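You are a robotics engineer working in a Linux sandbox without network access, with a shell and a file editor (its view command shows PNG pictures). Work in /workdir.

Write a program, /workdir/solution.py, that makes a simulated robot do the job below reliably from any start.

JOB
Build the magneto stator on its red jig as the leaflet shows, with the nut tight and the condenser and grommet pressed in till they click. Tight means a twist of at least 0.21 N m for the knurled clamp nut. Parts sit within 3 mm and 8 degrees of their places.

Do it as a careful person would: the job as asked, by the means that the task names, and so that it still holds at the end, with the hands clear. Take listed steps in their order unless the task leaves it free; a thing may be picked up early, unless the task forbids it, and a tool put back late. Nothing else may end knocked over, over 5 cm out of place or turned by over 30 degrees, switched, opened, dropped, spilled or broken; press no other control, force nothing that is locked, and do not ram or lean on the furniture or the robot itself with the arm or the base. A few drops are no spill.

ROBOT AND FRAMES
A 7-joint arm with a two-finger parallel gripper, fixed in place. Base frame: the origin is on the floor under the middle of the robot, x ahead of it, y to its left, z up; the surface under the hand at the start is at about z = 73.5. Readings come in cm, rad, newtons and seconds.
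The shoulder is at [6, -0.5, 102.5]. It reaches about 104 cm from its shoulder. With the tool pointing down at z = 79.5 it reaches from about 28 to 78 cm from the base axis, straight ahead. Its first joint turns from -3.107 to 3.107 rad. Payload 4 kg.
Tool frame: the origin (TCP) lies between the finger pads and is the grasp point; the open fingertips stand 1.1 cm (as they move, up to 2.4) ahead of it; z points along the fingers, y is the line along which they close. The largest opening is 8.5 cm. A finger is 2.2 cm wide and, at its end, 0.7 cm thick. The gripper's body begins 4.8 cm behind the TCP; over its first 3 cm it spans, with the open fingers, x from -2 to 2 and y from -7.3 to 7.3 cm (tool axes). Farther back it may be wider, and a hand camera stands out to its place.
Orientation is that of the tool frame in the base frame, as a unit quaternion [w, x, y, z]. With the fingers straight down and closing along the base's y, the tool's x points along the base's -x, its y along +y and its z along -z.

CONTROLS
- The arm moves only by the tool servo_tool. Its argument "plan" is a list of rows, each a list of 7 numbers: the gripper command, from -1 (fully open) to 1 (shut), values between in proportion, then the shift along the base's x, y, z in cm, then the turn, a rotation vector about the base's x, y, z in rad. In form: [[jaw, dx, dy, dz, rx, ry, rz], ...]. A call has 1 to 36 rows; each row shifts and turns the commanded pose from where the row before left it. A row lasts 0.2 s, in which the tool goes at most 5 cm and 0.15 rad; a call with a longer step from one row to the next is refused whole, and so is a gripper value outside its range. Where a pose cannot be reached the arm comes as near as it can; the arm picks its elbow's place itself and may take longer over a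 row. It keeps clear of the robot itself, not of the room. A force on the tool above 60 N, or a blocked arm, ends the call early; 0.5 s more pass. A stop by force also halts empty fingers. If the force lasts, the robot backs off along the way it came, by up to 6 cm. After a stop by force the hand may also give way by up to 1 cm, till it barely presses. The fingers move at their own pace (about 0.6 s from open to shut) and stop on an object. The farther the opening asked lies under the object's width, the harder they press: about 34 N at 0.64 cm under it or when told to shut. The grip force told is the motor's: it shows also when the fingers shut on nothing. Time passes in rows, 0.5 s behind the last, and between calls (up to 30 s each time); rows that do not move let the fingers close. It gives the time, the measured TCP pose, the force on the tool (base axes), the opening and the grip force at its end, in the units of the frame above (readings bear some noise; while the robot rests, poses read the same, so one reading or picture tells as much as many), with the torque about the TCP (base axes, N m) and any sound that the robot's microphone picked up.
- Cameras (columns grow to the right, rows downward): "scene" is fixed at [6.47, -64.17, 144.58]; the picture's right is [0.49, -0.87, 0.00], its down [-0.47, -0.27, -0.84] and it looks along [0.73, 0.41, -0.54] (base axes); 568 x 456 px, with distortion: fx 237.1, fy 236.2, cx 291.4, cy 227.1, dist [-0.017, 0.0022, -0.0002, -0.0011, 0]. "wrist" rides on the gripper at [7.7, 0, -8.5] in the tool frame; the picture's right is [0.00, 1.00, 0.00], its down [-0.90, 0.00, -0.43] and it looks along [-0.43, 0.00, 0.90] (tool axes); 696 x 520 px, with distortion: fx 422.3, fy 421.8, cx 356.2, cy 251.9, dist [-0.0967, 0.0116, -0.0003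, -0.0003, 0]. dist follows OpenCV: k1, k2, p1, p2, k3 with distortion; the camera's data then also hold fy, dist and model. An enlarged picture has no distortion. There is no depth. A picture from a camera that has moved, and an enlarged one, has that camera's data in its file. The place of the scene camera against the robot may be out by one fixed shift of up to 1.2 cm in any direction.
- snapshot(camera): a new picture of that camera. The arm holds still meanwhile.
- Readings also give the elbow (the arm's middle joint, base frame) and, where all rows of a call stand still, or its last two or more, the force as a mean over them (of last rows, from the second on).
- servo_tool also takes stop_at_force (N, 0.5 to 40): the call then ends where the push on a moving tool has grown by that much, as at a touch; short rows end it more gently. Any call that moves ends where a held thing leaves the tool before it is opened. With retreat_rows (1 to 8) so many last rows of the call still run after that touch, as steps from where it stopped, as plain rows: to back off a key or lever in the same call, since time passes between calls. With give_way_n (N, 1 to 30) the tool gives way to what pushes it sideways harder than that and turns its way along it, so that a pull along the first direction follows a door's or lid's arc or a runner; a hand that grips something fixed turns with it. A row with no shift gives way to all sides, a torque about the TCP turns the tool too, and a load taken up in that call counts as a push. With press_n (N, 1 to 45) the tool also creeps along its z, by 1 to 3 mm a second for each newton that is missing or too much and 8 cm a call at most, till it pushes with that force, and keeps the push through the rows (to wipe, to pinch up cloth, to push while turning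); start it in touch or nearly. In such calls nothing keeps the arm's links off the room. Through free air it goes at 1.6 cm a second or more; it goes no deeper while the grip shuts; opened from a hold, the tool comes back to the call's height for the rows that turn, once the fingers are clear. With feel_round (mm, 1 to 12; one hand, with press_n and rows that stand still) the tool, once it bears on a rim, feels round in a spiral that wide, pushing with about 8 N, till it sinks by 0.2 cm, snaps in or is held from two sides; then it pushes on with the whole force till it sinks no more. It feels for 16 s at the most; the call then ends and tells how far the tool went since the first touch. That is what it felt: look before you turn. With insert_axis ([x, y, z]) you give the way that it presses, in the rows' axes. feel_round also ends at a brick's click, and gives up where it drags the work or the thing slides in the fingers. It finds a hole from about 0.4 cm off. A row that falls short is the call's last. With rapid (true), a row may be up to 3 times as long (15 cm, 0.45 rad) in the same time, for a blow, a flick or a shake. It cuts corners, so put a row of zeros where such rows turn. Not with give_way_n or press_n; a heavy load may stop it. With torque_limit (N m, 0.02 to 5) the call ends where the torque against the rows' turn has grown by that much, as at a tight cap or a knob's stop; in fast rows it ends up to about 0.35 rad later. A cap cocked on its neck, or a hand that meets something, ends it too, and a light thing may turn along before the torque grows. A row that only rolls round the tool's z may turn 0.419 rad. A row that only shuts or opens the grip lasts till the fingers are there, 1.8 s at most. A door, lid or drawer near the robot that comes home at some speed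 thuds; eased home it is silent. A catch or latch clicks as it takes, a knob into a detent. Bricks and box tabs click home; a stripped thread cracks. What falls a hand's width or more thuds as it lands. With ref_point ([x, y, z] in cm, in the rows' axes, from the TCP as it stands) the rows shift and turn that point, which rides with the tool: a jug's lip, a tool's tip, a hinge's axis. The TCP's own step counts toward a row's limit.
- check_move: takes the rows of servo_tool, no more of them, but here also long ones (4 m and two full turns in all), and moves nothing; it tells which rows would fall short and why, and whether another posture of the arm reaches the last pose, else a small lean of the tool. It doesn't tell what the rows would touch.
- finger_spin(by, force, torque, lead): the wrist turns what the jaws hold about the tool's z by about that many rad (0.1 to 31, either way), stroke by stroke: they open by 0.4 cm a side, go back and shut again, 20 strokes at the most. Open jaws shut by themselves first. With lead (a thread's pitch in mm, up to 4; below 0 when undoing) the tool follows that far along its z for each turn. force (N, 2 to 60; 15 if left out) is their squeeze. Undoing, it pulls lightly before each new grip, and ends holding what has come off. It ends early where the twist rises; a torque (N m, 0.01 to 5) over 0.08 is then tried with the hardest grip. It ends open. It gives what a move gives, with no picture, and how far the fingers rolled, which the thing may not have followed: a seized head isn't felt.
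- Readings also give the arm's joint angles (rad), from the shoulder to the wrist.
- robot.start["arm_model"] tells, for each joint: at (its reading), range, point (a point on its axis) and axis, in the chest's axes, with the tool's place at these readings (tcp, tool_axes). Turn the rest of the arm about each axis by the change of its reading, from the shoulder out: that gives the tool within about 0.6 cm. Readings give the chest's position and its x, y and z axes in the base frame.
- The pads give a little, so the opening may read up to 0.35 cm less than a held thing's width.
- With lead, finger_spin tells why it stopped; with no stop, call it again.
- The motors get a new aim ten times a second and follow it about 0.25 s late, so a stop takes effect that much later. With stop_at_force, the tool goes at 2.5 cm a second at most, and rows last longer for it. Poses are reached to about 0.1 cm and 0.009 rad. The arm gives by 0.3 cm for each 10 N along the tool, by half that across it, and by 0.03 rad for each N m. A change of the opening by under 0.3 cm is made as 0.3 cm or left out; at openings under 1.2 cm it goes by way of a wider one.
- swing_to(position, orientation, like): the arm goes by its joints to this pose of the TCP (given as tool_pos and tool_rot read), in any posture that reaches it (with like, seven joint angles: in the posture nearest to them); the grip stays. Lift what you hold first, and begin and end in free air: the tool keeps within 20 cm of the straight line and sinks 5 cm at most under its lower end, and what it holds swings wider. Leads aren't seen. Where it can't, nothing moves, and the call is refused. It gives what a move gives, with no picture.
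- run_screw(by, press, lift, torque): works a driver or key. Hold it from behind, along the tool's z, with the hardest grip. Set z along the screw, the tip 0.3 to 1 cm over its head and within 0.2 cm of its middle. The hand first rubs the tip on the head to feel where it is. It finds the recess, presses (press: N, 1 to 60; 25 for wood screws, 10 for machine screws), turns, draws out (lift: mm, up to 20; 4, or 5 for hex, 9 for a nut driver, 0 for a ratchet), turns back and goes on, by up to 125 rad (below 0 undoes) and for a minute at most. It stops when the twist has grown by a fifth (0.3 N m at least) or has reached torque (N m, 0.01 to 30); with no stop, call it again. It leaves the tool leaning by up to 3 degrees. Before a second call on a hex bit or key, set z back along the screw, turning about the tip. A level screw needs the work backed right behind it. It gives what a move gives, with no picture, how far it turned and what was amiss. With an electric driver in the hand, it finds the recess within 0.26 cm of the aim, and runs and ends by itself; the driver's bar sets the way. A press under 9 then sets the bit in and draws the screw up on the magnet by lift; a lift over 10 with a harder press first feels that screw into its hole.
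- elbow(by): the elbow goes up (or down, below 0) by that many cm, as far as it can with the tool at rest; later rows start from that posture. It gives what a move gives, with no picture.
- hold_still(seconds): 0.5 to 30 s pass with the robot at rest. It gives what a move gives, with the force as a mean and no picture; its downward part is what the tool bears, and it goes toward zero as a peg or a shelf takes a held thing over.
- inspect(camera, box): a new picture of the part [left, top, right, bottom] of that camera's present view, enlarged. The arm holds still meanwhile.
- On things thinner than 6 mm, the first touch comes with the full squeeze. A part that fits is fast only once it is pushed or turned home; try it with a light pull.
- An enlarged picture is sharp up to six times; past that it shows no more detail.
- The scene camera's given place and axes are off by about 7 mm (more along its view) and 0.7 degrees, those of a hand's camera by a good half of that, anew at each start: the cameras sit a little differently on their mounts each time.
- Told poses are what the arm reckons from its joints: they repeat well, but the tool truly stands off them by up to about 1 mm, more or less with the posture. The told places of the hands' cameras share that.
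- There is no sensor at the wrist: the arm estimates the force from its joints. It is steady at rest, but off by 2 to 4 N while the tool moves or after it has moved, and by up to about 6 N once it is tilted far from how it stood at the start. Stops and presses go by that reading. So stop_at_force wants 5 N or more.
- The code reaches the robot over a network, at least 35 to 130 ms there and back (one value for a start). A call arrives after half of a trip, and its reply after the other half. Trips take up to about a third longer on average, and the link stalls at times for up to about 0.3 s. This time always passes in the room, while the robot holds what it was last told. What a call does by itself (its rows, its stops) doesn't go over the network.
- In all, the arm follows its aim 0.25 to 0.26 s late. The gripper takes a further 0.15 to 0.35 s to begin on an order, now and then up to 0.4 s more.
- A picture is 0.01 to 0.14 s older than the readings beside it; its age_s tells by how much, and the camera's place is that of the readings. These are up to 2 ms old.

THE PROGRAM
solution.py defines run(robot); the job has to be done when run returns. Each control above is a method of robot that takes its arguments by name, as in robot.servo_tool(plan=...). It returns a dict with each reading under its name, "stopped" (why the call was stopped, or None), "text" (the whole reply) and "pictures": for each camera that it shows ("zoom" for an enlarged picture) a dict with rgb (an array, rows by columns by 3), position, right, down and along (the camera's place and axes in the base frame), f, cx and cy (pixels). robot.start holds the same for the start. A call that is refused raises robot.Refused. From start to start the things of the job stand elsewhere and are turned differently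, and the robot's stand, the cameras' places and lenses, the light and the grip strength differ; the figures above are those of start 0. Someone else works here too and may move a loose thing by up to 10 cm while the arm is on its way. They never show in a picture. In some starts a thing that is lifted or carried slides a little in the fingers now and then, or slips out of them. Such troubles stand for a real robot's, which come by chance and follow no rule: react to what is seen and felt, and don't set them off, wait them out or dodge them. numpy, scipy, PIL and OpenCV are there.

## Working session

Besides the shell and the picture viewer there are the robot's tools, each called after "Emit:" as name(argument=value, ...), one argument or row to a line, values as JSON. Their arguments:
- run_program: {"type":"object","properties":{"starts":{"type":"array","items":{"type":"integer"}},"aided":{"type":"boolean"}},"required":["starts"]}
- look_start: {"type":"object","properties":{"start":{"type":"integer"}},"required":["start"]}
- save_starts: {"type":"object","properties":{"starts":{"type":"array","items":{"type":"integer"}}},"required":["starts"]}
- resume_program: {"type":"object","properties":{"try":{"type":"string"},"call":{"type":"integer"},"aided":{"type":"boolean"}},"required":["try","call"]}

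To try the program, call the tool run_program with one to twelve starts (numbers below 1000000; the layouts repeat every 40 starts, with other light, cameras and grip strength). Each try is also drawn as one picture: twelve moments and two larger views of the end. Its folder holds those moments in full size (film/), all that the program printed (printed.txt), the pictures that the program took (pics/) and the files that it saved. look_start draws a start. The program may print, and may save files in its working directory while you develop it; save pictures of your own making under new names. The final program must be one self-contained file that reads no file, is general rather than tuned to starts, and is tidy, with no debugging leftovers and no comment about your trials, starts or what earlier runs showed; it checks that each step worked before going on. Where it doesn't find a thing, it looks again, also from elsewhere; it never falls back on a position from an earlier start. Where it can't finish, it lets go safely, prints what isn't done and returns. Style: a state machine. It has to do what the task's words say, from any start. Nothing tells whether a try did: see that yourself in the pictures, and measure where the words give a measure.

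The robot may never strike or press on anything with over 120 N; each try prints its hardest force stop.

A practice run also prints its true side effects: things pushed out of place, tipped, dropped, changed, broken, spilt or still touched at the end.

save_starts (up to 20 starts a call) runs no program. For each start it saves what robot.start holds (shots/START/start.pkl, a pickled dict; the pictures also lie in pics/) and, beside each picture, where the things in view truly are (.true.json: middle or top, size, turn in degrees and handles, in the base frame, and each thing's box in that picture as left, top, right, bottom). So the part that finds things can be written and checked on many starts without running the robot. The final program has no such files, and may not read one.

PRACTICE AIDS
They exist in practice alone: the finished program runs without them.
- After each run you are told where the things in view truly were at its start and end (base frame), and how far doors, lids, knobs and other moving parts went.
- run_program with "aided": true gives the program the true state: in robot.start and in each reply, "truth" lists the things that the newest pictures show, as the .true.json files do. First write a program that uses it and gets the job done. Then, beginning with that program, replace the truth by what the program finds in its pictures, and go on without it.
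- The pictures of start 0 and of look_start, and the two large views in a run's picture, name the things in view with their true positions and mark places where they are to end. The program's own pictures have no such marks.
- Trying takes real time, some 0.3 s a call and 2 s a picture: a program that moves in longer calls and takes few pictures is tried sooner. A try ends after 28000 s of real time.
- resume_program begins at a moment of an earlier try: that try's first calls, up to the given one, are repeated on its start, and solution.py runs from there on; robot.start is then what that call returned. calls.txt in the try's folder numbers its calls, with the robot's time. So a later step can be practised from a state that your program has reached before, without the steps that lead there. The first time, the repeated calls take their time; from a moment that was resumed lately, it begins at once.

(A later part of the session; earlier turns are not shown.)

```bash
cd /workdir && ls && wc -l src/*.py probes/debug.py && cat mk.sh && cat src/00_head.py src/10_geo.py src/20_things.py
```

```text
c1.pkl
c1.py
c2.py
c3.py
c4.py
c5.py
c6.py
c7.py
dev.py
flt.py
fm.py
lg.sh
m1.pkl
m1.py
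m2.py
m3.py
m4.py
m5.py
m6.py
m7.py
m8.py
mk.sh
mont.py
n1.py
n2.py
n3.py
n4.py
n5.py
n6.py
n7.py
o1.txt
o2.txt
p1.py
p1.txt
p2.py
p2.txt
pics
probes
prog.py
rp.py
runs
scene0.pkl
scene1.pkl
scene10.pkl
scene11.pkl
scene12.pkl
scene13.pkl
scene2.pkl
scene3.pkl
scene4.pkl
scene5.pkl
scene6.pkl
scene7.pkl
scene8.pkl
scene9.pkl
shape.py
shots
solution.py
src
st.py
start0
t1.py
t2.py
tab.py
v
xlib.py
    11 src/00_head.py
   230 src/10_geo.py
   289 src/20_things.py
   133 src/30_arm.py
   247 src/40_see.py
   379 src/50_find.py
   206 src/60_plan.py
   497 src/70_job.py
    84 probes/debug.py
  2076 total
#!/bin/bash
cd /workdir; cat src/*.py probes/debug.py > solution.py; [ -n "$1" ] && echo "$1" >> solution.py; python3 -m pyflakes solution.py 2>/dev/null; python3 -c "import ast;ast.parse(open('solution.py').read())"
import math
from collections import Counter
from contextlib import suppress
from functools import cached_property, lru_cache

import cv2
import numpy as np
from scipy.spatial.transform import Rotation

PI = np.pi
cv2.setNumThreads(1)
# ---------------------------------------------------------------- frames (4 x 4, cm and rad)

EX, EY, EZ = np.eye(3)


def frame(pos=(0, 0, 0), turn=(0, 0, 0)):
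    T = np.eye(4)
    T[:3, :3] = cv2.Rodrigues(np.array(turn, float))[0]
    T[:3, 3] = pos
    return T


def shift(x=0.0, y=0.0, z=0.0):
    return frame((x, y, z))


def rot_x(a):
    return frame(turn=(a, 0, 0))


def rot_y(a):
    return frame(turn=(0, a, 0))


def rot_z(a):
    return frame(turn=(0, 0, a))


def inv(T):
    return np.linalg.inv(T)


def apply(T, pts):
    return np.asarray(pts, float) @ T[:3, :3].T + T[:3, 3]


def turn_of(T):
    return Rotation.from_matrix(T[:3, :3]).as_rotvec()


def moved(T, by):
    return frame(by) @ T


def turned(T, turn, about=None):
    """T turned by a rotation vector in outer axes, about a point (its origin if left out)."""
    about = T[:3, 3] if about is None else np.asarray(about)
    return frame(about, turn) @ frame(-about) @ T


def norm(v):
    return np.linalg.norm(v, axis=-1)


def unit(v):
    return v / np.maximum(norm(v), 1e-12)[..., None]


def cross(a, b):
    return np.array([a[1] * b[2] - a[2] * b[1], a[2] * b[0] - a[0] * b[2], a[0] * b[1] - a[1] * b[0]])


def wrap(a):
    return (a + PI) % (2 * PI) - PI


def turn_between(a, b):
    """The shortest rotation vector that takes direction a to direction b."""
    axis = np.cross(a, b)
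    if norm(axis) < 1e-9:
        axis = np.cross(a, EX if abs(a[0]) < 0.9 else EY)
    return unit(axis) * np.arctan2(norm(np.cross(a, b)), np.dot(a, b))


def stepped(pose, step):
    return pose @ frame(step[:3], step[3:])


def step_between(a, b):
    change = inv(a) @ b
    return np.r_[change[:3, 3], turn_of(change)]


def gap(A, B):
    """Distance and angle between two frames."""
    return norm(A[:3, 3] - B[:3, 3]), norm(turn_of(inv(A) @ B))


# ---------------------------------------------------------------- solid models

def circle(r, n=None):
    """An outline: the directions of its sides' normals and their distances from the middle."""
    n = n or (64 if r > 3 else 32 if r > 0.5 else 20)
    return np.arange(n) * 2 * PI / n, np.full(n, r * (1 - (PI / n) ** 2 / 6))


def hexagon(flats):
    return (np.arange(6) + 0.5) * PI / 3, np.full(6, flats / 2)


def rect(a, b, r=0.0):
    ang = np.arange(20 if r else 4) * 2 * PI / (20 if r else 4)
    return ang, np.abs(np.cos(ang)) * (a / 2 - r) + np.abs(np.sin(ang)) * (b / 2 - r) + r


class Loft:
    """A convex solid: an outline swept along z through rings (z, inset), less convex holes."""

    def __init__(self, stuff, outline, rings, at=None, holes=(), edged=True):
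        self.stuff, self.holes, self.edged = stuff, holes, edged
        at = np.eye(4) if at is None else at
        rings = np.array([r if isinstance(r, tuple) else (r, 0.0) for r in rings], float)
        ang, dist = outline
        side = np.c_[np.cos(ang), np.sin(ang)]
        pairs = np.stack([np.roll(side, 1, 0), side], 1)
        verts = []
        for z, inset in rings:
            xy = np.linalg.solve(pairs, (np.c_[np.roll(dist, 1), dist] - inset)[..., None])[..., 0]
            verts.append(np.c_[xy, np.full(len(xy), z)])
        bands = [unit(np.c_[side * dz, np.full(len(side), di)]) for dz, di in np.diff(rings, axis=0)]
        self.verts = apply(at, np.array(verts))
        self.bands = np.array(bands) @ at[:3, :3].T
        self.axis = at[:3, 2]
        self.normals = np.vstack([*self.bands, -self.axis, self.axis])
        corners = self.verts.reshape(-1, 3)
        self.offsets = (corners @ self.normals.T).max(0)
        self.middle = (corners.min(0) + corners.max(0)) / 2
        self.radius = norm(corners - self.middle).max()

    def edges(self):
        """Rows of both ends of each edge and the normals of the two faces that meet there."""
        cap = np.tile(self.axis, (self.verts.shape[1], 1))
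        faces = [-cap, *self.bands, cap]
        rows = [np.hstack([v, np.roll(v, -1, 0), faces[k], faces[k + 1]])
                for k, v in enumerate(self.verts)]
        rows += [np.hstack([self.verts[k], self.verts[k + 1], np.roll(b, 1, 0), b])
                 for k, b in enumerate(self.bands)]
        return np.vstack(rows)

    def span(self, eye, rays, grow=0.0):
        """Where each ray from the eye enters and leaves the convex hull."""
        speed = rays @ self.normals.T
        speed[np.abs(speed) < 1e-9] = 1e-9
        t = (self.offsets + grow - self.normals @ eye) / speed
        return np.where(speed < 0, t, -1e9).max(1), np.where(speed > 0, t, 1e9).min(1)

    def hit(self, eye, rays, shrink=0.0):
        """How far along each unit ray the solid is met (inf: it is missed)."""
        out = np.full(len(rays), np.inf)
        to = self.middle - eye
        near = np.flatnonzero(to @ to - (rays @ to) ** 2 < self.radius ** 2)
        if len(near):
            first, last = self.span(eye, rays[near], -shrink)
            for hole in self.holes:
                begin, end = hole.span(eye, rays[near], shrink + 1e-4)
                first = np.where((begin <= first) & (first < end), end, first)
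            out[near] = np.where((first < last) & (first > 0), first, np.inf)
        return out

    def distance(self, pts):
        """A lower bound of each point's distance from the convex hull, below 0 inside it."""
        return (pts @ self.normals.T - self.offsets).max(-1)


class Model:
    """A rigid thing made of lofts, with points sampled along its edges."""

    def __init__(self, lofts, pitch=0.1, marks=()):
        self.lofts = lofts
        self.corners = np.vstack([s.verts.reshape(-1, 3) for s in lofts])
        self.middle = (self.corners.min(0) + self.corners.max(0)) / 2
        self.radius = norm(self.corners - self.middle).max()
        rows = [s.edges() for s in lofts if s.edged]
        rows += [h.edges() for s in lofts for h in s.holes if h.edged]
        for outline, at in marks:
            flat = Loft(None, outline, [-1, 0], at).edges()
            rows.append(flat[len(outline[0]):2 * len(outline[0])])
        a, b, left, right = np.split(np.vstack(rows), 4, axis=1)
        count = np.ceil(norm(b - a) / pitch - 0.013).astype(int)
        k = np.repeat(np.arange(len(a)), count)
        part = (np.concatenate([np.arange(n) for n in count]) + 0.5) / count[k]
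        self.pts = a[k] + (b - a)[k] * part[:, None]
        self.along = unit(b - a)[k]
        self.length = norm(b - a)[k] / count[k]
        self.left, self.right = left[k], right[k]
        self.sharp = (self.left * self.right).sum(1) < np.cos(np.radians(28))

    def cast(self, eye, rays, shrink=0.0):
        """Depth of each ray's first hit, and the number of the loft that it meets."""
        depth = np.array([s.hit(eye, rays, shrink) for s in self.lofts])
        return depth.min(0), depth.argmin(0)

    @cached_property
    def skin(self):
        """Evenly spread surface points: places, normals, areas and the numbers of their lofts."""
        rng, hits = np.random.default_rng(0), []
        for way in unit(rng.standard_normal((60, 3))):
            spots = np.cross(way, rng.standard_normal((250, 3)))
            spots = unit(spots) * np.sqrt(rng.random((250, 1))) * self.radius
            eye = self.middle + way * 200
            rays = unit(self.middle + spots - eye)
            depth, loft = self.cast(eye, rays)
            met = np.isfinite(depth)
            hits.append(np.c_[eye + rays[met] * depth[met, None], loft[met]])
        hits, rows = np.vstack(hits), []
        for k, loft in enumerate(self.lofts):
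            pts = hits[hits[:, 3] == k, :3]
            pts = pts[loft.distance(pts) > -0.01]
            away, owner, chosen = np.full(len(pts), np.inf), np.zeros(len(pts), int), []
            for n in range(min(len(pts), 6 + 150 * len(pts) // len(hits))):
                chosen.append(pts[away.argmax()])
                new = norm(pts - chosen[-1])
                owner[new < away], away = n, np.minimum(away, new)
            for point, count in zip(chosen, np.bincount(owner) * max(1, 0.03 * len(hits) / (len(pts) + 1))):
                normal = loft.normals[(loft.normals @ point - loft.offsets).argmax()]
                rows.append([*point, *normal, count * 4 * PI * self.radius ** 2 / (60 * 250), k])
        rows = np.array(rows, np.float32)
        return rows[:, :3], rows[:, 3:6], rows[:, 6], rows[:, 7].astype(int)

    def hides(self, eye, pts, margin=0.0):
        """Which points lie behind this thing, as seen from the eye."""
        to = pts - eye
        return self.cast(eye, unit(to), 0.004 - margin)[0] < norm(to) - 0.02

    def seen_edges(self, eye):
        """Numbers of the edge points that show: creases and the silhouette."""
        to = eye - self.pts
        rim = ((to * self.left).sum(1) > 0) != ((to * self.right).sum(1) > 0)
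        idx = np.flatnonzero(self.sharp | rim)
        return idx[~self.hides(eye, self.pts[idx])]


# ---------------------------------------------------------------- the things of the job (cm)

def disc(stuff, r, rings, at=None, holes=(), edged=True):
    return Loft(stuff, circle(r), rings, at, holes, edged)


def box(stuff, a, b, rings, at=None, r=0.0, holes=(), edged=True):
    return Loft(stuff, rect(a, b, r), rings, at, holes, edged)


def hex_hole(top, edged=True):
    return Loft(None, hexagon(1.85), [0, top], edged=edged)


# The jig's frame: on the post's axis, on top of the grey disc, with the white triangle at -x.
TABLE_TOP = 73.5
BOARD_Z, TABLE_Z, STUD_TOP = -3.2, -4.2, 5.2
TRIANGLE = shift(-4.62, 0, -1.2)
GROMMET_SEAT, CONDENSER_SEAT = shift(-3.0, 5.196), shift(3.0, -5.196)
POLES = [rot_z(PI / 6 + k * PI / 3) for k in range(6)]
ALONG_X = rot_y(PI / 2)

JIG = Model([box('red', 11.17, 11.17, [-3.0, -1.22], r=1.2),
             disc('iron', 3.6, [-1.22, 0]),
             Loft('steel', hexagon(1.8), [0, 2.45, (3.18, 0.44)]),
             disc('steel', 0.4, [3.18, 5.0, (STUD_TOP, 0.09)]),
             disc('brass', 0.245, [0, 0.4, (0.58, 0.08)], shift(-2.8))], 0.15,
            marks=[((np.radians([0, 120, 240]), np.full(3, 0.43)), TRIANGLE)])


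BOARD = Model([box('board', 27, 64, [TABLE_Z, BOARD_Z], shift(2))], 0.5)
RACK_HOLES = [shift(5, -11 - 3.6 * k, -2.85) for k in range(6)]
FIXTURES = Model([box('beech', 2.18, 20.17, [BOARD_Z, -1.6], shift(5, -20),
                      holes=[disc(None, 0.245, [0, 1.25], at) for at in RACK_HOLES]),
                  box('beech', 2.2, 2.2, [BOARD_Z, -2.3], shift(11.5, -28.5)),
                  box('beech', 2.0, 2.0, [BOARD_Z, -2.4], shift(-6.5, 27.5))], 0.3)

# Room that the test rig, its leads and the rag take up beside the board.
CLUTTER = Model([box(None, 30, 22, [TABLE_Z, -2.8], shift(22.5, -49.2)),
                 box(None, 28, 20, [TABLE_Z, 3], shift(22.5, -50.5)),
                 box(None, 12, 21, [TABLE_Z, 22], shift(32, -49.5)),
                 box(None, 24, 18, [TABLE_Z, -2], shift(-4, -51)),
                 box(None, 28, 21, [TABLE_Z, 8], shift(1, 48.5))], 30)

# The leaflet's frame: on the table, in the middle of its lower edge; it leans back along x.
LEAFLET = Model([box('paper', 0.02, 42, [0, 30], shift(z=0.33) @ rot_y(0.52))], 0.4)
LEAFLET_STAND = Model([box('paper', 20, 42.4, [-0.2, 30.2], shift(-0.15, 0, 0.33) @ rot_y(0.52) @ shift(10))], 9)


def plate_model():
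    pins = [shift(-6.12, y) for y in (-0.6, 0.6)] + [shift(6.12, y) for y in (-0.9, 0.9)]
    holes = [hex_hole(0.3, False), disc(None, 0.37, [0, 0.3], shift(-2.8)),
             disc(None, 0.53, [0, 0.3], GROMMET_SEAT, edged=False)]
    return Model([disc('alu', 7.2, [0, 0.3], holes=holes),
                  disc('alu', 1.8, [0.3, 1.2], holes=[hex_hole(1.2)]),
                  disc('alu', 0.83, [0.3, 0.6], GROMMET_SEAT, [disc(None, 0.53, [0, 0.6], GROMMET_SEAT)]),
                  disc('alu', 1.04, [0.3, 0.97], CONDENSER_SEAT, [disc(None, 0.87, [0.3, 0.97], CONDENSER_SEAT)]),
                  *[disc('steel', 0.185, [0.3, 1.0, (1.15, 0.07)], at) for at in pins],
                  disc('blue', 0.5, [0.3, 0.305], shift(0, 6.4)),
                  disc('green', 0.5, [0.3, 0.305], shift(0, -6.4))], 0.15)


def core_model():
    poles = [box('iron', 1.0, 1.39, [2.65, 5.22, (5.51, 0.13)], at @ shift(z=0.5) @ ALONG_X,
                 holes=[disc(None, 0.215, [0, 1], at @ shift(4.91))]) for at in POLES]
    return Model([Loft('iron', hexagon(5.3), [0, 1], holes=[hex_hole(1, False)]),
                  disc('iron', 1.6, [1, 2], holes=[hex_hole(2)]), *poles], 0.12)


def coil_model(wire):
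    bore, tunnel = (box(None, 1.11, 1.51, [-0.75, 0.75], ALONG_X, edged=e) for e in (True, False))
    return Model([box('black', 2.2, 2.8, [-0.75, -0.66], ALONG_X, 0.43, [bore]),
                  box('black', 2.2, 2.8, [0.66, 0.75], ALONG_X, 0.43, [tunnel]),
                  box(wire, 2.0, 2.6, [-0.66, 0.66], ALONG_X, 0.5, [tunnel], edged=False)])


def block_model(stuff, length, height, r, pitch, top):
    holes = [disc(None, 0.233, [0, height], shift(0, y)) for y in (-pitch, pitch)]
    return Model([box(stuff, 1.29, length, [0, height], r=r, holes=holes), top], 0.07)


def pinch(z, width, a, b, turn=np.eye(4)):
    """Two faces to hold: a tool frame between them, their distance and their half sizes in it."""
    return shift(z=z) @ turn @ rot_y(PI), width, a, b


class Kind:
    """A kind of part; its z axis points up when it is built in.

    rests: (the part's axis that points down, quarter turns from upright) for each way it can lie;
    same: turns about its middle that leave it the same, besides any about z for a round part;
    body: the number of the loft that the fingers hold.
    """

    def __init__(self, name, model, pinches, rests, same=(), is_round=False, body=0):
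        self.name, self.model, self.pinches, self.is_round = name, model, pinches, is_round
        self.same = [turned(np.eye(4), turn, model.middle) for turn in [(0, 0, 0), *same]]
        self.rests, self.body = rests, model.lofts[body]
        self.is_wide = model.radius > 4

    def rest_near(self, down):
        """The way of lying that is nearest to having this axis down: its axis and quarter turns."""
        spin = rot_z(np.arctan2(down[1], down[0]) * self.is_round)
        ways = [((spin @ same)[:3, :3] @ axis, flips) for axis, flips in self.rests for same in self.same]
        return max(ways, key=lambda way: way[0] @ down)


UPRIGHT, ON_SIDE, ON_END, INVERTED = (-EZ, 0), (EX, 1), (EY, 1), (EZ, 2)
HALF_TURNS = PI * np.eye(3)
ACROSS_X, ACROSS_Z = rot_z(PI / 2), rot_x(PI / 2)

PLATE = Kind('back plate', plate_model(), [pinch(0.75, 3.6, 0, 0.45)], [UPRIGHT], body=1)
CORE = Kind('core', core_model(), [pinch(1.5, 3.2, 0, 0.5)], [UPRIGHT],
            [k * PI / 3 * EZ for k in range(1, 6)], body=1)
WASHER = Kind('washer', Model([disc('steel', 1.39, [0, 0.4], holes=[disc(None, 0.48, [0, 0.4])])]),
              [pinch(0.2, 2.78, 0, 0.2)], [UPRIGHT], HALF_TURNS[:1], True)
NUT = Kind('nut', Model([disc('brass', 1.465, [0.37, 1.34, (1.4, 0.06)], holes=[disc(None, 0.43, [0.37, 1.4])]),
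                         disc('brass', 1.27, [0, 0.37], holes=[disc(None, 0.45, [0, 0.37])])]),
           [pinch(0.87, 3.0, 0, 0.5)], [UPRIGHT, ON_SIDE, INVERTED], is_round=True)
BLUE_COIL, GREEN_COIL, COPPER_COIL = COILS = [
    Kind(wire + ' coil', coil_model(wire),
         [pinch(0, 2.8, 0.72, 0.75), pinch(0, 1.5, 1.2, 1.0, ACROSS_X), pinch(0, 2.2, 0.72, 1.05, ACROSS_Z)],
         [UPRIGHT, ON_SIDE, ON_END], HALF_TURNS, body=2) for wire in ('blue', 'green', 'copper')]
PEG = Kind('peg', Model([disc('white', 0.2, [(0, 0.04), 0.1, 1.25]),
                         disc('white', 0.6, [1.25, 2.08, (2.2, 0.07)])], 0.07),
           [pinch(1.7, 1.2, 0, 0.43)], [UPRIGHT, ON_SIDE, INVERTED], is_round=True, body=1)
TERMINAL = Kind('terminal block',
                block_model('yellow', 2.39, 1.3, 0.2, 0.6, box('brass', 0.8, 0.1, [1.3, 1.9])),
                [pinch(0.65, 1.29, 1.0, 0.62, ACROSS_X), pinch(0.65, 2.39, 0.45, 0.62)],
                [UPRIGHT, ON_SIDE, ON_END], HALF_TURNS[2:])
PICKUP = Kind('pickup', block_model('black', 2.79, 1.4, 0.3, 0.9, disc('steel', 0.3, [1.4, 1.48])),
              [pinch(0.7, 1.29, 1.1, 0.67, ACROSS_X), pinch(0.7, 2.79, 0.35, 0.67)],
              [UPRIGHT, ON_SIDE, ON_END, INVERTED], HALF_TURNS[2:])
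GROMMET = Kind('grommet', Model([disc('black', 0.5, [(0, 0.1), 0.18, 0.63]),
                                 disc('black', 0.85, [(0.63, 0.09), 0.75, 1.45, (1.55, 0.09)])], 0.07),
               [pinch(1.1, 1.7, 0, 0.35)], [UPRIGHT, ON_SIDE, INVERTED], is_round=True, body=1)
CONDENSER = Kind('condenser', Model([disc('steel', 0.8, [(0, 0.12), 0.1, 2.48, (2.58, 0.12)]),
                                     disc('red', 0.65, [2.58, 2.63]),
                                     disc('brass', 0.15, [2.63, 3.0])], 0.08),
                 [pinch(1.7, 1.6, 0, 0.75)], [UPRIGHT, ON_SIDE], is_round=True)
KINDS = [PLATE, CORE, WASHER, NUT, *COILS, PEG, TERMINAL, PICKUP, GROMMET, CONDENSER]


class Part:
    """A part and its pose. One found in pictures also has a score for the find, the share of its
    edges that showed, the number of views, and the kinds that it might be as well."""

    score, support, views, rivals = np.inf, 1.0, 2, ()

    def __init__(self, kind, pose):
        self.kind, self.pose = kind, pose

    @property
    def middle(self):
        return apply(self.pose, self.kind.model.middle)

    @property
    def flips(self):
        """The quarter turns that it takes to set the part upright."""
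        return self.kind.rest_near(-self.pose[2, :3])[1]

    @property
    def solid(self):
        return self.kind.model, self.pose

    def takes_in(self, point):
        point = apply(inv(self.pose), point)
        return min(loft.distance(point) for loft in self.kind.model.lofts) < 0.3

    def like(self, pose):
        """Of the poses in which the part looks as it does now, the one nearest to the given one."""
        options = [self.pose @ same for same in self.kind.same]
        if self.kind.is_round:
            spins = [(inv(T) @ pose)[:2, :2] for T in options]
            options = [T @ rot_z(np.arctan2(s[1, 0] - s[0, 1], s[0, 0] + s[1, 1]))
                       for T, s in zip(options, spins)]
        return min(options, key=lambda T: gap(T, pose)[1])

    def miss(self, pose):
        """How far the part's middle and its axes are from that pose."""
        return norm(self.middle - apply(pose, self.kind.model.middle)), gap(self.like(pose), pose)[1]


class Seat(Part):
    """A part's place on its carrier.

    The part goes in along way (in its own axes) and is engaged for the last run of it. It is let
    go with spare left to go, where the fingers have no room for the rest; the hand may lean by
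    tilt. A seat is tried once its part has been put in, locked once that has clicked or is
    tight, and filled once it has been checked.
    """

    def __init__(self, kind, carrier, at, run, spare=0.0, way=-EZ, tilt=0.2):
        self.kind, self.carrier, self.at = kind, carrier, at
        self.tried = self.locked = self.filled = False
        self.run, self.spare, self.own_way, self.tilt = run, spare, way, tilt

    @property
    def pose(self):
        return self.carrier.pose @ self.at

    @pose.setter
    def pose(self, pose):
        self.at = inv(self.carrier.pose) @ pose

    @property
    def way(self):
        return self.pose[:3, :3] @ self.own_way

    def short(self, part):
        """How far the part still has to go in."""
        return (self.middle - part.middle) @ self.way

    def engages(self, part):
        """Whether the part is somewhere on its way in."""
        short = self.short(part)
        return short < self.run + 0.3 and norm(part.middle - self.middle + short * self.way) < 0.8


def leaflet_steps(jig):
    """The seats in the order in which the leaflet fills them."""
    plate = Seat(PLATE, jig, shift(), STUD_TOP, tilt=0.4)
    core = Seat(CORE, jig, shift(z=1.2), STUD_TOP - 1.2, tilt=0.4)
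    coils = zip([BLUE_COIL, GREEN_COIL] + 4 * [COPPER_COIL], [POLES[k] for k in (1, 4, 0, 2, 3, 5)])
    return [plate, core, Seat(WASHER, core, shift(z=2.0), 2.0, 0.2),
            Seat(NUT, core, shift(z=2.4), 1.6, 0.7, tilt=0.03),
            *[Seat(kind, core, pole @ shift(3.4, 0, 0.5), 2.85, 1.3, -EX) for kind, pole in coils],
            *[Seat(PEG, core, pole @ shift(4.91, 0, -0.25), 1.25, 0.35) for pole in POLES],
            Seat(TERMINAL, plate, shift(-6.12, 0, 0.3), 0.9),
            Seat(PICKUP, plate, shift(6.12, 0, 0.3), 0.9),
            Seat(GROMMET, plate, GROMMET_SEAT @ shift(z=-0.03), 0.63),
            Seat(CONDENSER, plate, CONDENSER_SEAT @ shift(z=0.3), 0.6)]


# ---------------------------------------------------------------- the hand, in the tool's frame

OPEN = 8.5
CAMERA = frame((7.69, 0, -8.48), (0, -0.4448, 0)) @ rot_z(PI / 2)


def tip(width):
    """How far the fingertips stand ahead of the TCP at this opening."""
    return np.sqrt(5.715 ** 2 - (width / 2 - 0.5) ** 2) - 3.2


def finger_frames(width):
    """For each finger: the middle of its tip's inner edge, with y pointing outward."""
    return [rot_z(a) @ shift(0, width / 2, tip(width)) for a in (0, PI)]


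def finger_model():
    ang = np.r_[np.arange(9) * PI / 8, 1.5 * PI]
    outline = ang, np.r_[np.abs(np.cos(ang[:9])) * 0.68 - np.sin(ang[:9]) * 0.4 + 0.4, 3.74]
    across = rot_x(PI / 2)
    return Model([Loft('black', outline, [-0.155, 0], across),
                  Loft('pad', outline, [-0.667, -0.155], across),
                  box('black', 1.3, 0.72, [-5, -1.1, (-0.6, 0.1)], shift(0, 1.02), edged=False),
                  box('black', 3.9, 2.9, [-9, -3.9], shift(0, 1.6), edged=False)], 0.08)


FINGER = finger_model()


def shell(xs, ys, zs, pitch):
    """Points on the faces of a box."""
    axes = [np.linspace(a, b, int(np.ceil((b - a) / pitch)) + 1) for a, b in (xs, ys, zs)]
    pts = np.stack(np.meshgrid(*axes), -1).reshape(-1, 3)
    return pts[((pts == pts.min(0)) | (pts == pts.max(0))).any(1)]


HAND_BODY = np.vstack([shell((-2, 2), (-7.2, 7.2), (-8.5, -4.8), 1.4),
                       shell((-5.5, 3.9), (-2, 2), (-10.5, -6.5), 1.4),
                       shell((6.6, 9.6), (-1.4, 1.4), (-11, -8.1), 1.4),
                       shell((3.5, 9.6), (-3, 3), (-14, -11), 1.5),
                       *[np.c_[r * np.cos(np.arange(16) * PI / 8), r * np.sin(np.arange(16) * PI / 8), [z] * 16]
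                         for r, z in [(3.9, -8), (3.9, -10), *[(4.8, z) for z in range(-12, -38, -3)]]]])


@lru_cache(maxsize=64)
def finger_points(width, play):
    """Points on the room that the fingers take up from this opening to one wider by play a side."""
    back = [(x, np.interp(z, (0.5, 1.1, 4.9), (1.15, 1.4, 3.15)) + play, -z)
            for x in (-0.7, -0.35, 0, 0.35, 0.7) for z in np.arange(0.5, 5, 0.3)]
    pts = np.vstack([shell((-1.1, 1.1), (0.05, 0.72 + play), (-1.6, 0), 0.45),
                     shell((-1.1, 1.1), (0.05, 0.72 + play), (-3.8, -2.1), 0.75), back,
                     shell((-1.95, 1.95), (0.2, 3 + play), (-5, -3.9), 1.1)])
    return np.vstack([apply(at, pts) for at in finger_frames(width)])
```

```bash
cd /workdir && cat src/30_arm.py src/40_see.py
```

```text
# ---------------------------------------------------------------- the arm

DOWN = rot_y(PI)
MOST_TILT = 1.06
UPPER_ARM, FOREARM, HAND_LENGTH = 42.08, 31.43, 30.95


def upright(pos, yaw, lean=(0, 0, 0)):
    """A tool pose with the fingers down, turned by yaw and then leaned by a rotation vector."""
    return frame(pos, lean) @ rot_z(yaw) @ DOWN


def yaw_and_lean(T):
    lean = turn_between(-EZ, T[:3, 2])
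    flat = turned(T, -lean)
    return np.arctan2(-flat[1, 0], -flat[0, 0]), lean


def tilt_of(T):
    return np.arccos(np.clip(-T[2, 2], -1, 1))


class Arm:
    """Moves the tool, and keeps the newest readings and the pose that the motors aim at."""

    def __init__(self, robot):
        self.robot, self.asked, self.clicks = robot, OPEN, 0
        joints = np.array(robot.start['arm_model']['point']) + robot.start['chest position']
        self.shoulder = np.r_[joints[0, :2], joints[1, 2]]
        self.read(robot.start)

    def read(self, reply):
        w, x, y, z = reply['tool_rot']
        self.pose = self.aim = frame(reply['tool_pos'], Rotation.from_quat([x, y, z, w]).as_rotvec())
        self.width = float(reply['grip_width'])
        self.force = np.array(reply['contact_force'], float)
        roll = reply['joint angles'][6] + PI
        self.roll = roll + wrap(self.posture(self.pose)[3] - roll)
        self.stopped = reply['stopped']
        self.clicks += 'click' in str(reply.get('sound', ''))
        return not self.stopped

    def call(self, control, **arguments):
        return self.read(getattr(self.robot, control)(**arguments))

    def posture(self, T):
        """With the elbow up: the wrist's distance, its bend, its twist and its roll (0 to 2 pi)."""
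        x, z = T[:3, 0], T[:3, 2]
        to = T[:3, 3] - HAND_LENGTH * z - self.shoulder
        far = math.hypot(*to)
        along = to / far
        side = np.array([-to[1], to[0], 0]) / math.hypot(*to[:2])
        foot = (UPPER_ARM ** 2 - FOREARM ** 2 + far ** 2) / (2 * far)
        fore = (far - foot) * along - math.sqrt(max(UPPER_ARM ** 2 - foot ** 2, 0)) * cross(along, side)
        hinge = cross(fore, z)
        size = math.hypot(*hinge) + 1e-9
        return (far, math.atan2(size, fore @ z), math.acos(side @ hinge / size),
                math.atan2(-x @ hinge, x @ cross(hinge, z)) % (2 * PI))

    def reaches(self, T):
        far, bend, twist, _ = self.posture(T)
        return 26 < far < 71.7 and 0.1 + 0.25 * twist < bend < 1.95 and twist < 1.8

    def passes(self, T):
        far, bend, twist, _ = self.posture(T)
        return 25 < far < 72.7 and 0.05 + 0.15 * twist < bend < 2.0 and twist < 1.9

    def awkward(self, T):
        """Grows as the pose nears the end of the last joint's range, or a stretched arm or wrist."""
        far, bend, _, roll = self.posture(T)
        return 5 * max(abs(roll - PI) - 2.8, 0) + 0.3 * max(far - 68, 0) + 5 * max(0.6 - bend, 0)

    def roll_to(self, goal, roll):
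        """The roll with which to arrive at the goal from this roll, and the effort of it."""
        end = self.posture(goal)[3]
        return min(((abs(e - roll) + 12 * max(abs(e - PI) - 2.95, 0), e)
                    for e in (end - 2 * PI, end, end + 2 * PI)))[::-1]

    def effort(self, goal):
        return self.roll_to(goal, self.roll)[1]

    def between(self, start, roll, goal):
        """The straight way to the goal that the last joint can follow, and the angle turned on it."""
        (yaw0, lean0), (yaw1, lean1) = yaw_and_lean(start), yaw_and_lean(goal)
        a, b = start[:3, 3], goal[:3, 3]
        bearings = [np.arctan2(*(p - self.shoulder)[1::-1]) for p in (a, b)]
        swing = self.roll_to(goal, roll)[0] - roll + bearings[1] - bearings[0]
        swing += wrap(yaw1 - yaw0 - swing)
        return (lambda s: upright(a + (b - a) * s, yaw0 + swing * s, lean0 + (lean1 - lean0) * s),
                np.hypot(swing, 1.2 * norm(lean1 - lean0)))

    def path(self, goals, state=None, step=4.6):
        """Poses, a row apart, that lead through the goals."""
        (pose, roll), poses = state or (self.aim, self.roll), []
        for goal in goals:
            way, angle = self.between(pose, roll, goal)
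            rows = max(gap(pose, goal)[0] / step, angle / 0.13)
            speeds = np.r_[0.5, np.ones(int(np.ceil(rows)) - 1), 0.5] if rows > 0.5 else np.ones(1)
            poses += [way(s) for s in np.cumsum(speeds) / speeds.sum()]
            pose, roll = goal, self.roll_to(goal, roll)[0]
        return poses

    def follow(self, poses, **options):
        """Runs through the poses; False if the move was stopped."""
        jaw = float(np.clip(1 - 2 * self.asked / OPEN, -1, 1))
        for k in range(0, len(poses), 36):
            some = poses[k:k + 36]
            rows = [[jaw, *np.r_[b[:3, 3] - a[:3, 3], turn_of(b @ inv(a))].round(5).tolist()]
                    for a, b in zip([self.aim, *some], some)]
            if not self.call('servo_tool', plan=rows, **options):
                return False
            off = step_between(some[-1], self.pose)
            if norm(off[:3]) < 0.25 and norm(off[3:]) < 0.03 and 'press_n' not in options:
                self.aim = stepped(some[-1], off * 0.2 * (norm(self.force) < 5))
        return True

    def move(self, *goals, step=4.6, **options):
        return self.follow(self.path(goals, step=step), **options)

    def creep(self, goal, force=6, step=0.12):
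        """Moves slowly; returns whether something was met on the way."""
        return not self.move(goal, step=step, stop_at_force=force)

    def grip(self, width):
        """Opens or shuts the fingers to that width; 0 squeezes."""
        self.asked = width
        self.follow([self.aim])

    def feel(self, way, force):
        """Feels round for the hole that the held part bears beside, and pushes it in."""
        self.follow([self.aim] * 2, press_n=force, feel_round=3, insert_axis=way.tolist())


# ---------------------------------------------------------------- pictures and edge fitting

def camera_pose(picture):
    axes = np.array([picture['right'], picture['down'], picture['along']], float).T
    return frame(picture['position'], Rotation.from_matrix(axes).as_rotvec())


def sample(image, uv):
    """The image's values at pixel places of shape (rows, columns, 2)."""
    uv = uv.astype(np.float32)
    return cv2.remap(image, uv[..., 0], uv[..., 1], cv2.INTER_LINEAR, borderMode=cv2.BORDER_REPLICATE)


class View:
    """A picture without distortion, with the camera's pose and the hand's as it was taken."""

    def __init__(self, picture, pose, tool=None, width=OPEN):
        self.rgb, self.f = picture['rgb'], picture['f']
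        self.centre = np.array([picture['cx'], picture['cy']])
        self.size = np.array(self.rgb.shape[1::-1])
        self.pose, self.tool, self.width = pose, tool, width

    @cached_property
    def smooth(self):
        return cv2.GaussianBlur(self.rgb.astype(np.float32), (0, 0), 1.0)

    @property
    def eye(self):
        return self.pose[:3, 3]

    def fingers(self):
        return [(FINGER, self.tool @ at) for at in finger_frames(self.width)]

    def pixels(self, pts):
        q = apply(inv(self.pose), pts)
        return q[..., :2] / np.maximum(q[..., 2:], 0.1) * self.f + self.centre

    def rays(self, uv):
        flat = (np.asarray(uv, float) - self.centre) / self.f
        return unit(np.concatenate([flat, np.ones_like(flat[..., :1])], -1)) @ self.pose[:3, :3].T

    def ground(self, uv, z):
        """Where the rays through these pixels meet the level z."""
        rays = self.rays(uv)
        return self.eye + rays * (z - self.eye[2]) / np.minimum(rays[..., 2:], -1e-3)

    def inside(self, uv, margin=3):
        return ((uv > margin) & (uv < self.size - 1 - margin)).all(-1)

    def scale(self, point):
        """Pixels for each cm at that point."""
        return self.f / max((point - self.eye) @ self.pose[:3, 2], 1.0)

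    def clear(self, pts, others, margin=0.03):
        """Which points are in the picture and not behind one of the (model, pose) pairs."""
        free = self.inside(self.pixels(pts))
        for model, pose in others:
            back = inv(pose)
            free[free] = ~model.hides(apply(back, self.eye), apply(back, pts[free]), margin)
        return free


class Edges:
    """The picture's edges within reach (pixels) of a model's, sought along their normals."""

    def __init__(self, view, model, pose, reach, others):
        idx = model.seen_edges(apply(inv(pose), view.eye))
        idx = idx[view.clear(apply(pose, model.pts[idx]), others)]
        self.idx, p = idx, model.pts[idx]
        A = inv(view.pose) @ pose
        q, run = apply(A, p), model.along[idx] @ A[:3, :3].T
        flat, zoom = q[:, :2] / q[:, 2:], view.f / q[:, 2:]
        tangent = (run[:, :2] - flat * run[:, 2:]) * zoom
        self.length = model.length[idx] * norm(tangent) / zoom[:, 0]
        self.weight = np.minimum(model.length[idx] * norm(tangent) / 8, 1)
        tangent = unit(tangent)
        normal = np.c_[-tangent[:, 1], tangent[:, 0]]
        pull = (np.c_[normal, -(normal * flat).sum(1)] * zoom) @ A[:3, :3]
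        self.jacobian = np.c_[pull, np.cross(p, pull)]
        self.uv = flat * view.f + view.centre
        self.offset, self.strength = self.search(view.smooth, self.uv, normal, tangent, reach)

    @staticmethod
    def search(image, uv, normal, tangent, reach):
        """Places and strengths (0 to 1) of the steps in each profile."""
        if not len(uv):
            return np.zeros((0, 1)), np.zeros((0, 1))
        steps = np.arange(-int(reach) - 2, int(reach) + 3.0)
        line = uv[:, None] + normal[:, None] * steps[:, None]
        profile = sum(sample(image, line + tangent[:, None] * s) for s in (-1.5, 0, 1.5)) / 3
        change = (profile[:, 2:] - profile[:, :-2]) / 2
        slope, contrast = norm(change), norm(change / (profile[:, 1:-1] + 20))[:, 1:-1]
        before, here, after = slope[:, :-2], slope[:, 1:-1], slope[:, 2:]
        bulge = np.maximum(2 * here - before - after, 1e-9)
        sharp = np.maximum(contrast - 0.015, 0) * ((here > before) & (here >= after))
        return steps[2:-2] + np.clip((after - before) / (2 * bulge), -0.5, 0.5), sharp / (sharp + 0.05)

    def match(self, step, spread):
        miss = self.offset - (self.jacobian @ step)[:, None]
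        score = self.strength * np.exp(-0.5 * (miss / spread) ** 2)
        best = np.arange(len(score)), score.argmax(1)
        return self.offset[best], score[best]

    def votes(self, steps, spread):
        """How well the edges match after each of many steps."""
        some = slice(None, None, len(self.uv) // 200 + 1)
        count = self.strength.shape[1]
        near = np.exp(-0.5 * (np.subtract.outer(np.arange(count), np.arange(count)) / spread) ** 2)
        table = (self.strength[some, :, None] * near).astype(np.float32).max(1, initial=0)
        table = np.pad(table, ((0, 0), (1, 1))) * self.weight[some, None] * some.step
        at = np.clip(self.jacobian[some] @ steps.T + count // 2 + 1.5, 0, count + 1).astype(int)
        return np.take_along_axis(table, at, 1).sum(0)

    def terms(self, step, spread):
        """Normal equations for the model's shift and turn, in its own axes."""
        offset, score = self.match(step, spread)
        weighted = self.jacobian.T * (self.weight * score / max(spread, 1) ** 2)
        return weighted @ self.jacobian, weighted @ offset


def carried(T):
    """Maps a small shift and turn in T's outer axes to the same in its own axes."""
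    back = inv(T)
    R = back[:3, :3]
    return np.block([[R, np.cross(back[:3, 3], R.T).T], [np.zeros((3, 3)), R]])


def trust(pose, about, shifts, turns):
    """How firmly a pose is held, given its spread along and round the axes of the frame about."""
    to = carried(inv(pose) @ about)
    spread = np.r_[np.broadcast_to(shifts, 3), np.broadcast_to(turns, 3)]
    return to.T @ np.diag(spread ** -2.0) @ to


def best_step(sights, held, home, wide):
    """The step that draws the edges onto the pictures', against the pull (held, home) of the guess.

    A sight is (edges, reach in pixels, map from the step to its model's own step). A wide
    search first lets a cloud of trial steps close in on the best match.
    """
    step = np.zeros(len(held))
    if wide:
        rng, root = np.random.default_rng(0), np.linalg.cholesky(inv(held))
        best = step[None]
        for size, blur in ((1.0, 0.12), (0.4, 0.08), (0.15, 0.05), (0.06, 0.03)):
            steps = best[rng.integers(len(best), size=700)]
            steps = np.vstack([best, steps + size * rng.standard_normal(steps.shape) @ root.T])
            votes = sum(e.votes(steps @ chain.T, max(reach * blur, 1.2)) for e, reach, chain in sights)
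            best = steps[np.argsort(-votes + 0.5 * ((steps @ held) * steps).sum(1))[:int(4 + 30 * size)]]
        step = best[0]
    for part in (0.08, 0.05) if wide else (0.5, 0.35, 0.25, 0.17):
        matrix, vector = held, home
        for edges, reach, chain in sights:
            a, b = edges.terms(chain @ step, max(reach * part, 1.2))
            matrix, vector = matrix + chain.T @ a @ chain, vector + chain.T @ b
        step = np.linalg.solve(matrix, vector)
    return step


class Fit:
    """A model's pose, drawn onto the edges in some views from a guess that is off by up to reach."""

    def __init__(self, views, model, pose, reach, others=(), held=None):
        guess, middle = pose, pose @ frame(model.middle)
        held = trust(pose, middle, reach / 2, reach / 2 / model.radius) if held is None else held
        scales = [v.scale(middle[:3, 3]) for v in views]
        while True:
            pixels = reach * max(scales)
            sights = [(Edges(v, model, pose, max(reach * s, 3), [*v.fingers(), *others]),
                       max(reach * s, 3), np.eye(6)) for v, s in zip(views, scales)]
            wide = pixels > 8 and pose is guess
            step = best_step(sights, held, held @ step_between(pose, guess), wide)
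            pose, reach = stepped(pose, step), reach / (4 if wide else 2.5)
            if pixels <= 4:
                break
        self.pose, self.edges = pose, [sight[0] for sight in sights]
        self.scores = [e.match(step, 1.5)[1] for e in self.edges]
        length, score = np.concatenate([e.length for e in self.edges]), np.concatenate(self.scores)
        self.seen = length.sum()
        self.support = (length * (score > 0.15)).sum() / max(self.seen, 1e-6)


class Eyes:
    """The hand's camera: takes enlarged pictures and knows where it truly sits on the hand."""

    def __init__(self, arm):
        self.arm, self.lens = arm, arm.robot.start['pictures']['wrist']
        self.mount = CAMERA
        self.bias = camera_pose(self.lens)[:3, 3] - (arm.pose @ CAMERA)[:3, 3]

    def snap(self, point=None, radius=0.0):
        """A view that takes in the radius round the point, or all that the camera sees."""
        size = np.array(self.lens['rgb'].shape[1::-1], float)
        middle, half = size / 2, size / 2
        if point is not None:
            q = apply(inv(self.arm.pose @ self.mount), point)
            flat = q[:2] / q[2]
            middle = flat * (1 + self.lens['dist'][0] * (flat @ flat)) * self.lens['f']
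            half = half * np.clip(radius / q[2] * self.lens['f'] / half[1], 1 / 6, 1)
            middle = np.clip(middle + (self.lens['cx'], self.lens['cy']), half, size - half)
        box = [int(round(v)) for v in (*(middle - half), *(middle + half))]
        picture = self.arm.robot.inspect(camera='wrist', box=box)['pictures']['zoom']
        tool = moved(camera_pose(picture), -self.bias) @ inv(CAMERA)
        return View(picture, tool @ self.mount, tool, self.arm.width)

    def viewpoint(self, point, yaw, distance, slant, side=0.0):
        """The tool pose that sees the point from that distance, slant from above and off to one side."""
        eye = point + distance * apply(rot_z(yaw), unit(np.array([-np.sin(slant), side, np.cos(slant)])))
        tool = upright((0, 0, 0), yaw) @ rot_y(-max(slant - 0.55, 0))
        return moved(tool, eye - (tool @ self.mount)[:3, 3])

    def calibrate(self, views, finger_views, jig):
        """Finds the camera's mount from views of the jig and the fingers; returns the jig's pose."""
        held = np.diag(np.r_[[0.4] * 3, [0.008] * 3, [2] * 3, 0.002, 0.002, 0.2] ** -2.0)
        matrix, vector = held.copy(), np.zeros(12)
        for view in views:
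            alone = Fit([view], JIG, jig, 1.5, held=trust(jig, jig, 0.6, (0.012, 0.012, 0.04)))
            chain = np.c_[-carried(inv(view.pose) @ jig), np.eye(6)]
            weighted = chain.T @ trust(jig, jig, 0.06, 0.005) * alone.support ** 4
            matrix, vector = matrix + weighted @ chain, vector + weighted @ step_between(jig, alone.pose)
        step = np.linalg.solve(matrix, vector)
        jig = self.remount(step, jig, views + finger_views)

        def sights(things, reach):
            return [(Edges(v, model, pose, max(reach * v.scale(pose[:3, 3]), 3), others),
                     max(reach * v.scale(pose[:3, 3]), 3),
                     np.c_[-carried(inv(v.pose) @ pose), np.eye(6) * (model is JIG)])
                    for v, model, pose, others in things]

        fingers = [(v, *finger, ()) for v in finger_views for finger in v.fingers()]
        loose = matrix / 9
        jig = self.remount(best_step(sights(fingers, 0.45), loose, np.zeros(12), True), jig,
                           views + finger_views)
        for reach in (0.15, 0.08, 0.04, 0.03):
            home = held @ np.r_[step_between(self.mount, CAMERA), 0, 0, 0, -jig[2, 1], jig[2, 0], 0]
            both = sights([(v, JIG, jig, v.fingers()) for v in views], 2 * reach)
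            both += sights(fingers, min(reach, 0.05))
            jig = self.remount(best_step(both, held, home, False), jig, views + finger_views)
        return jig

    def remount(self, step, jig, views):
        self.mount = stepped(self.mount, step[:6])
        for view in views:
            view.pose = view.tool @ self.mount
        return stepped(jig, step[6:])
```

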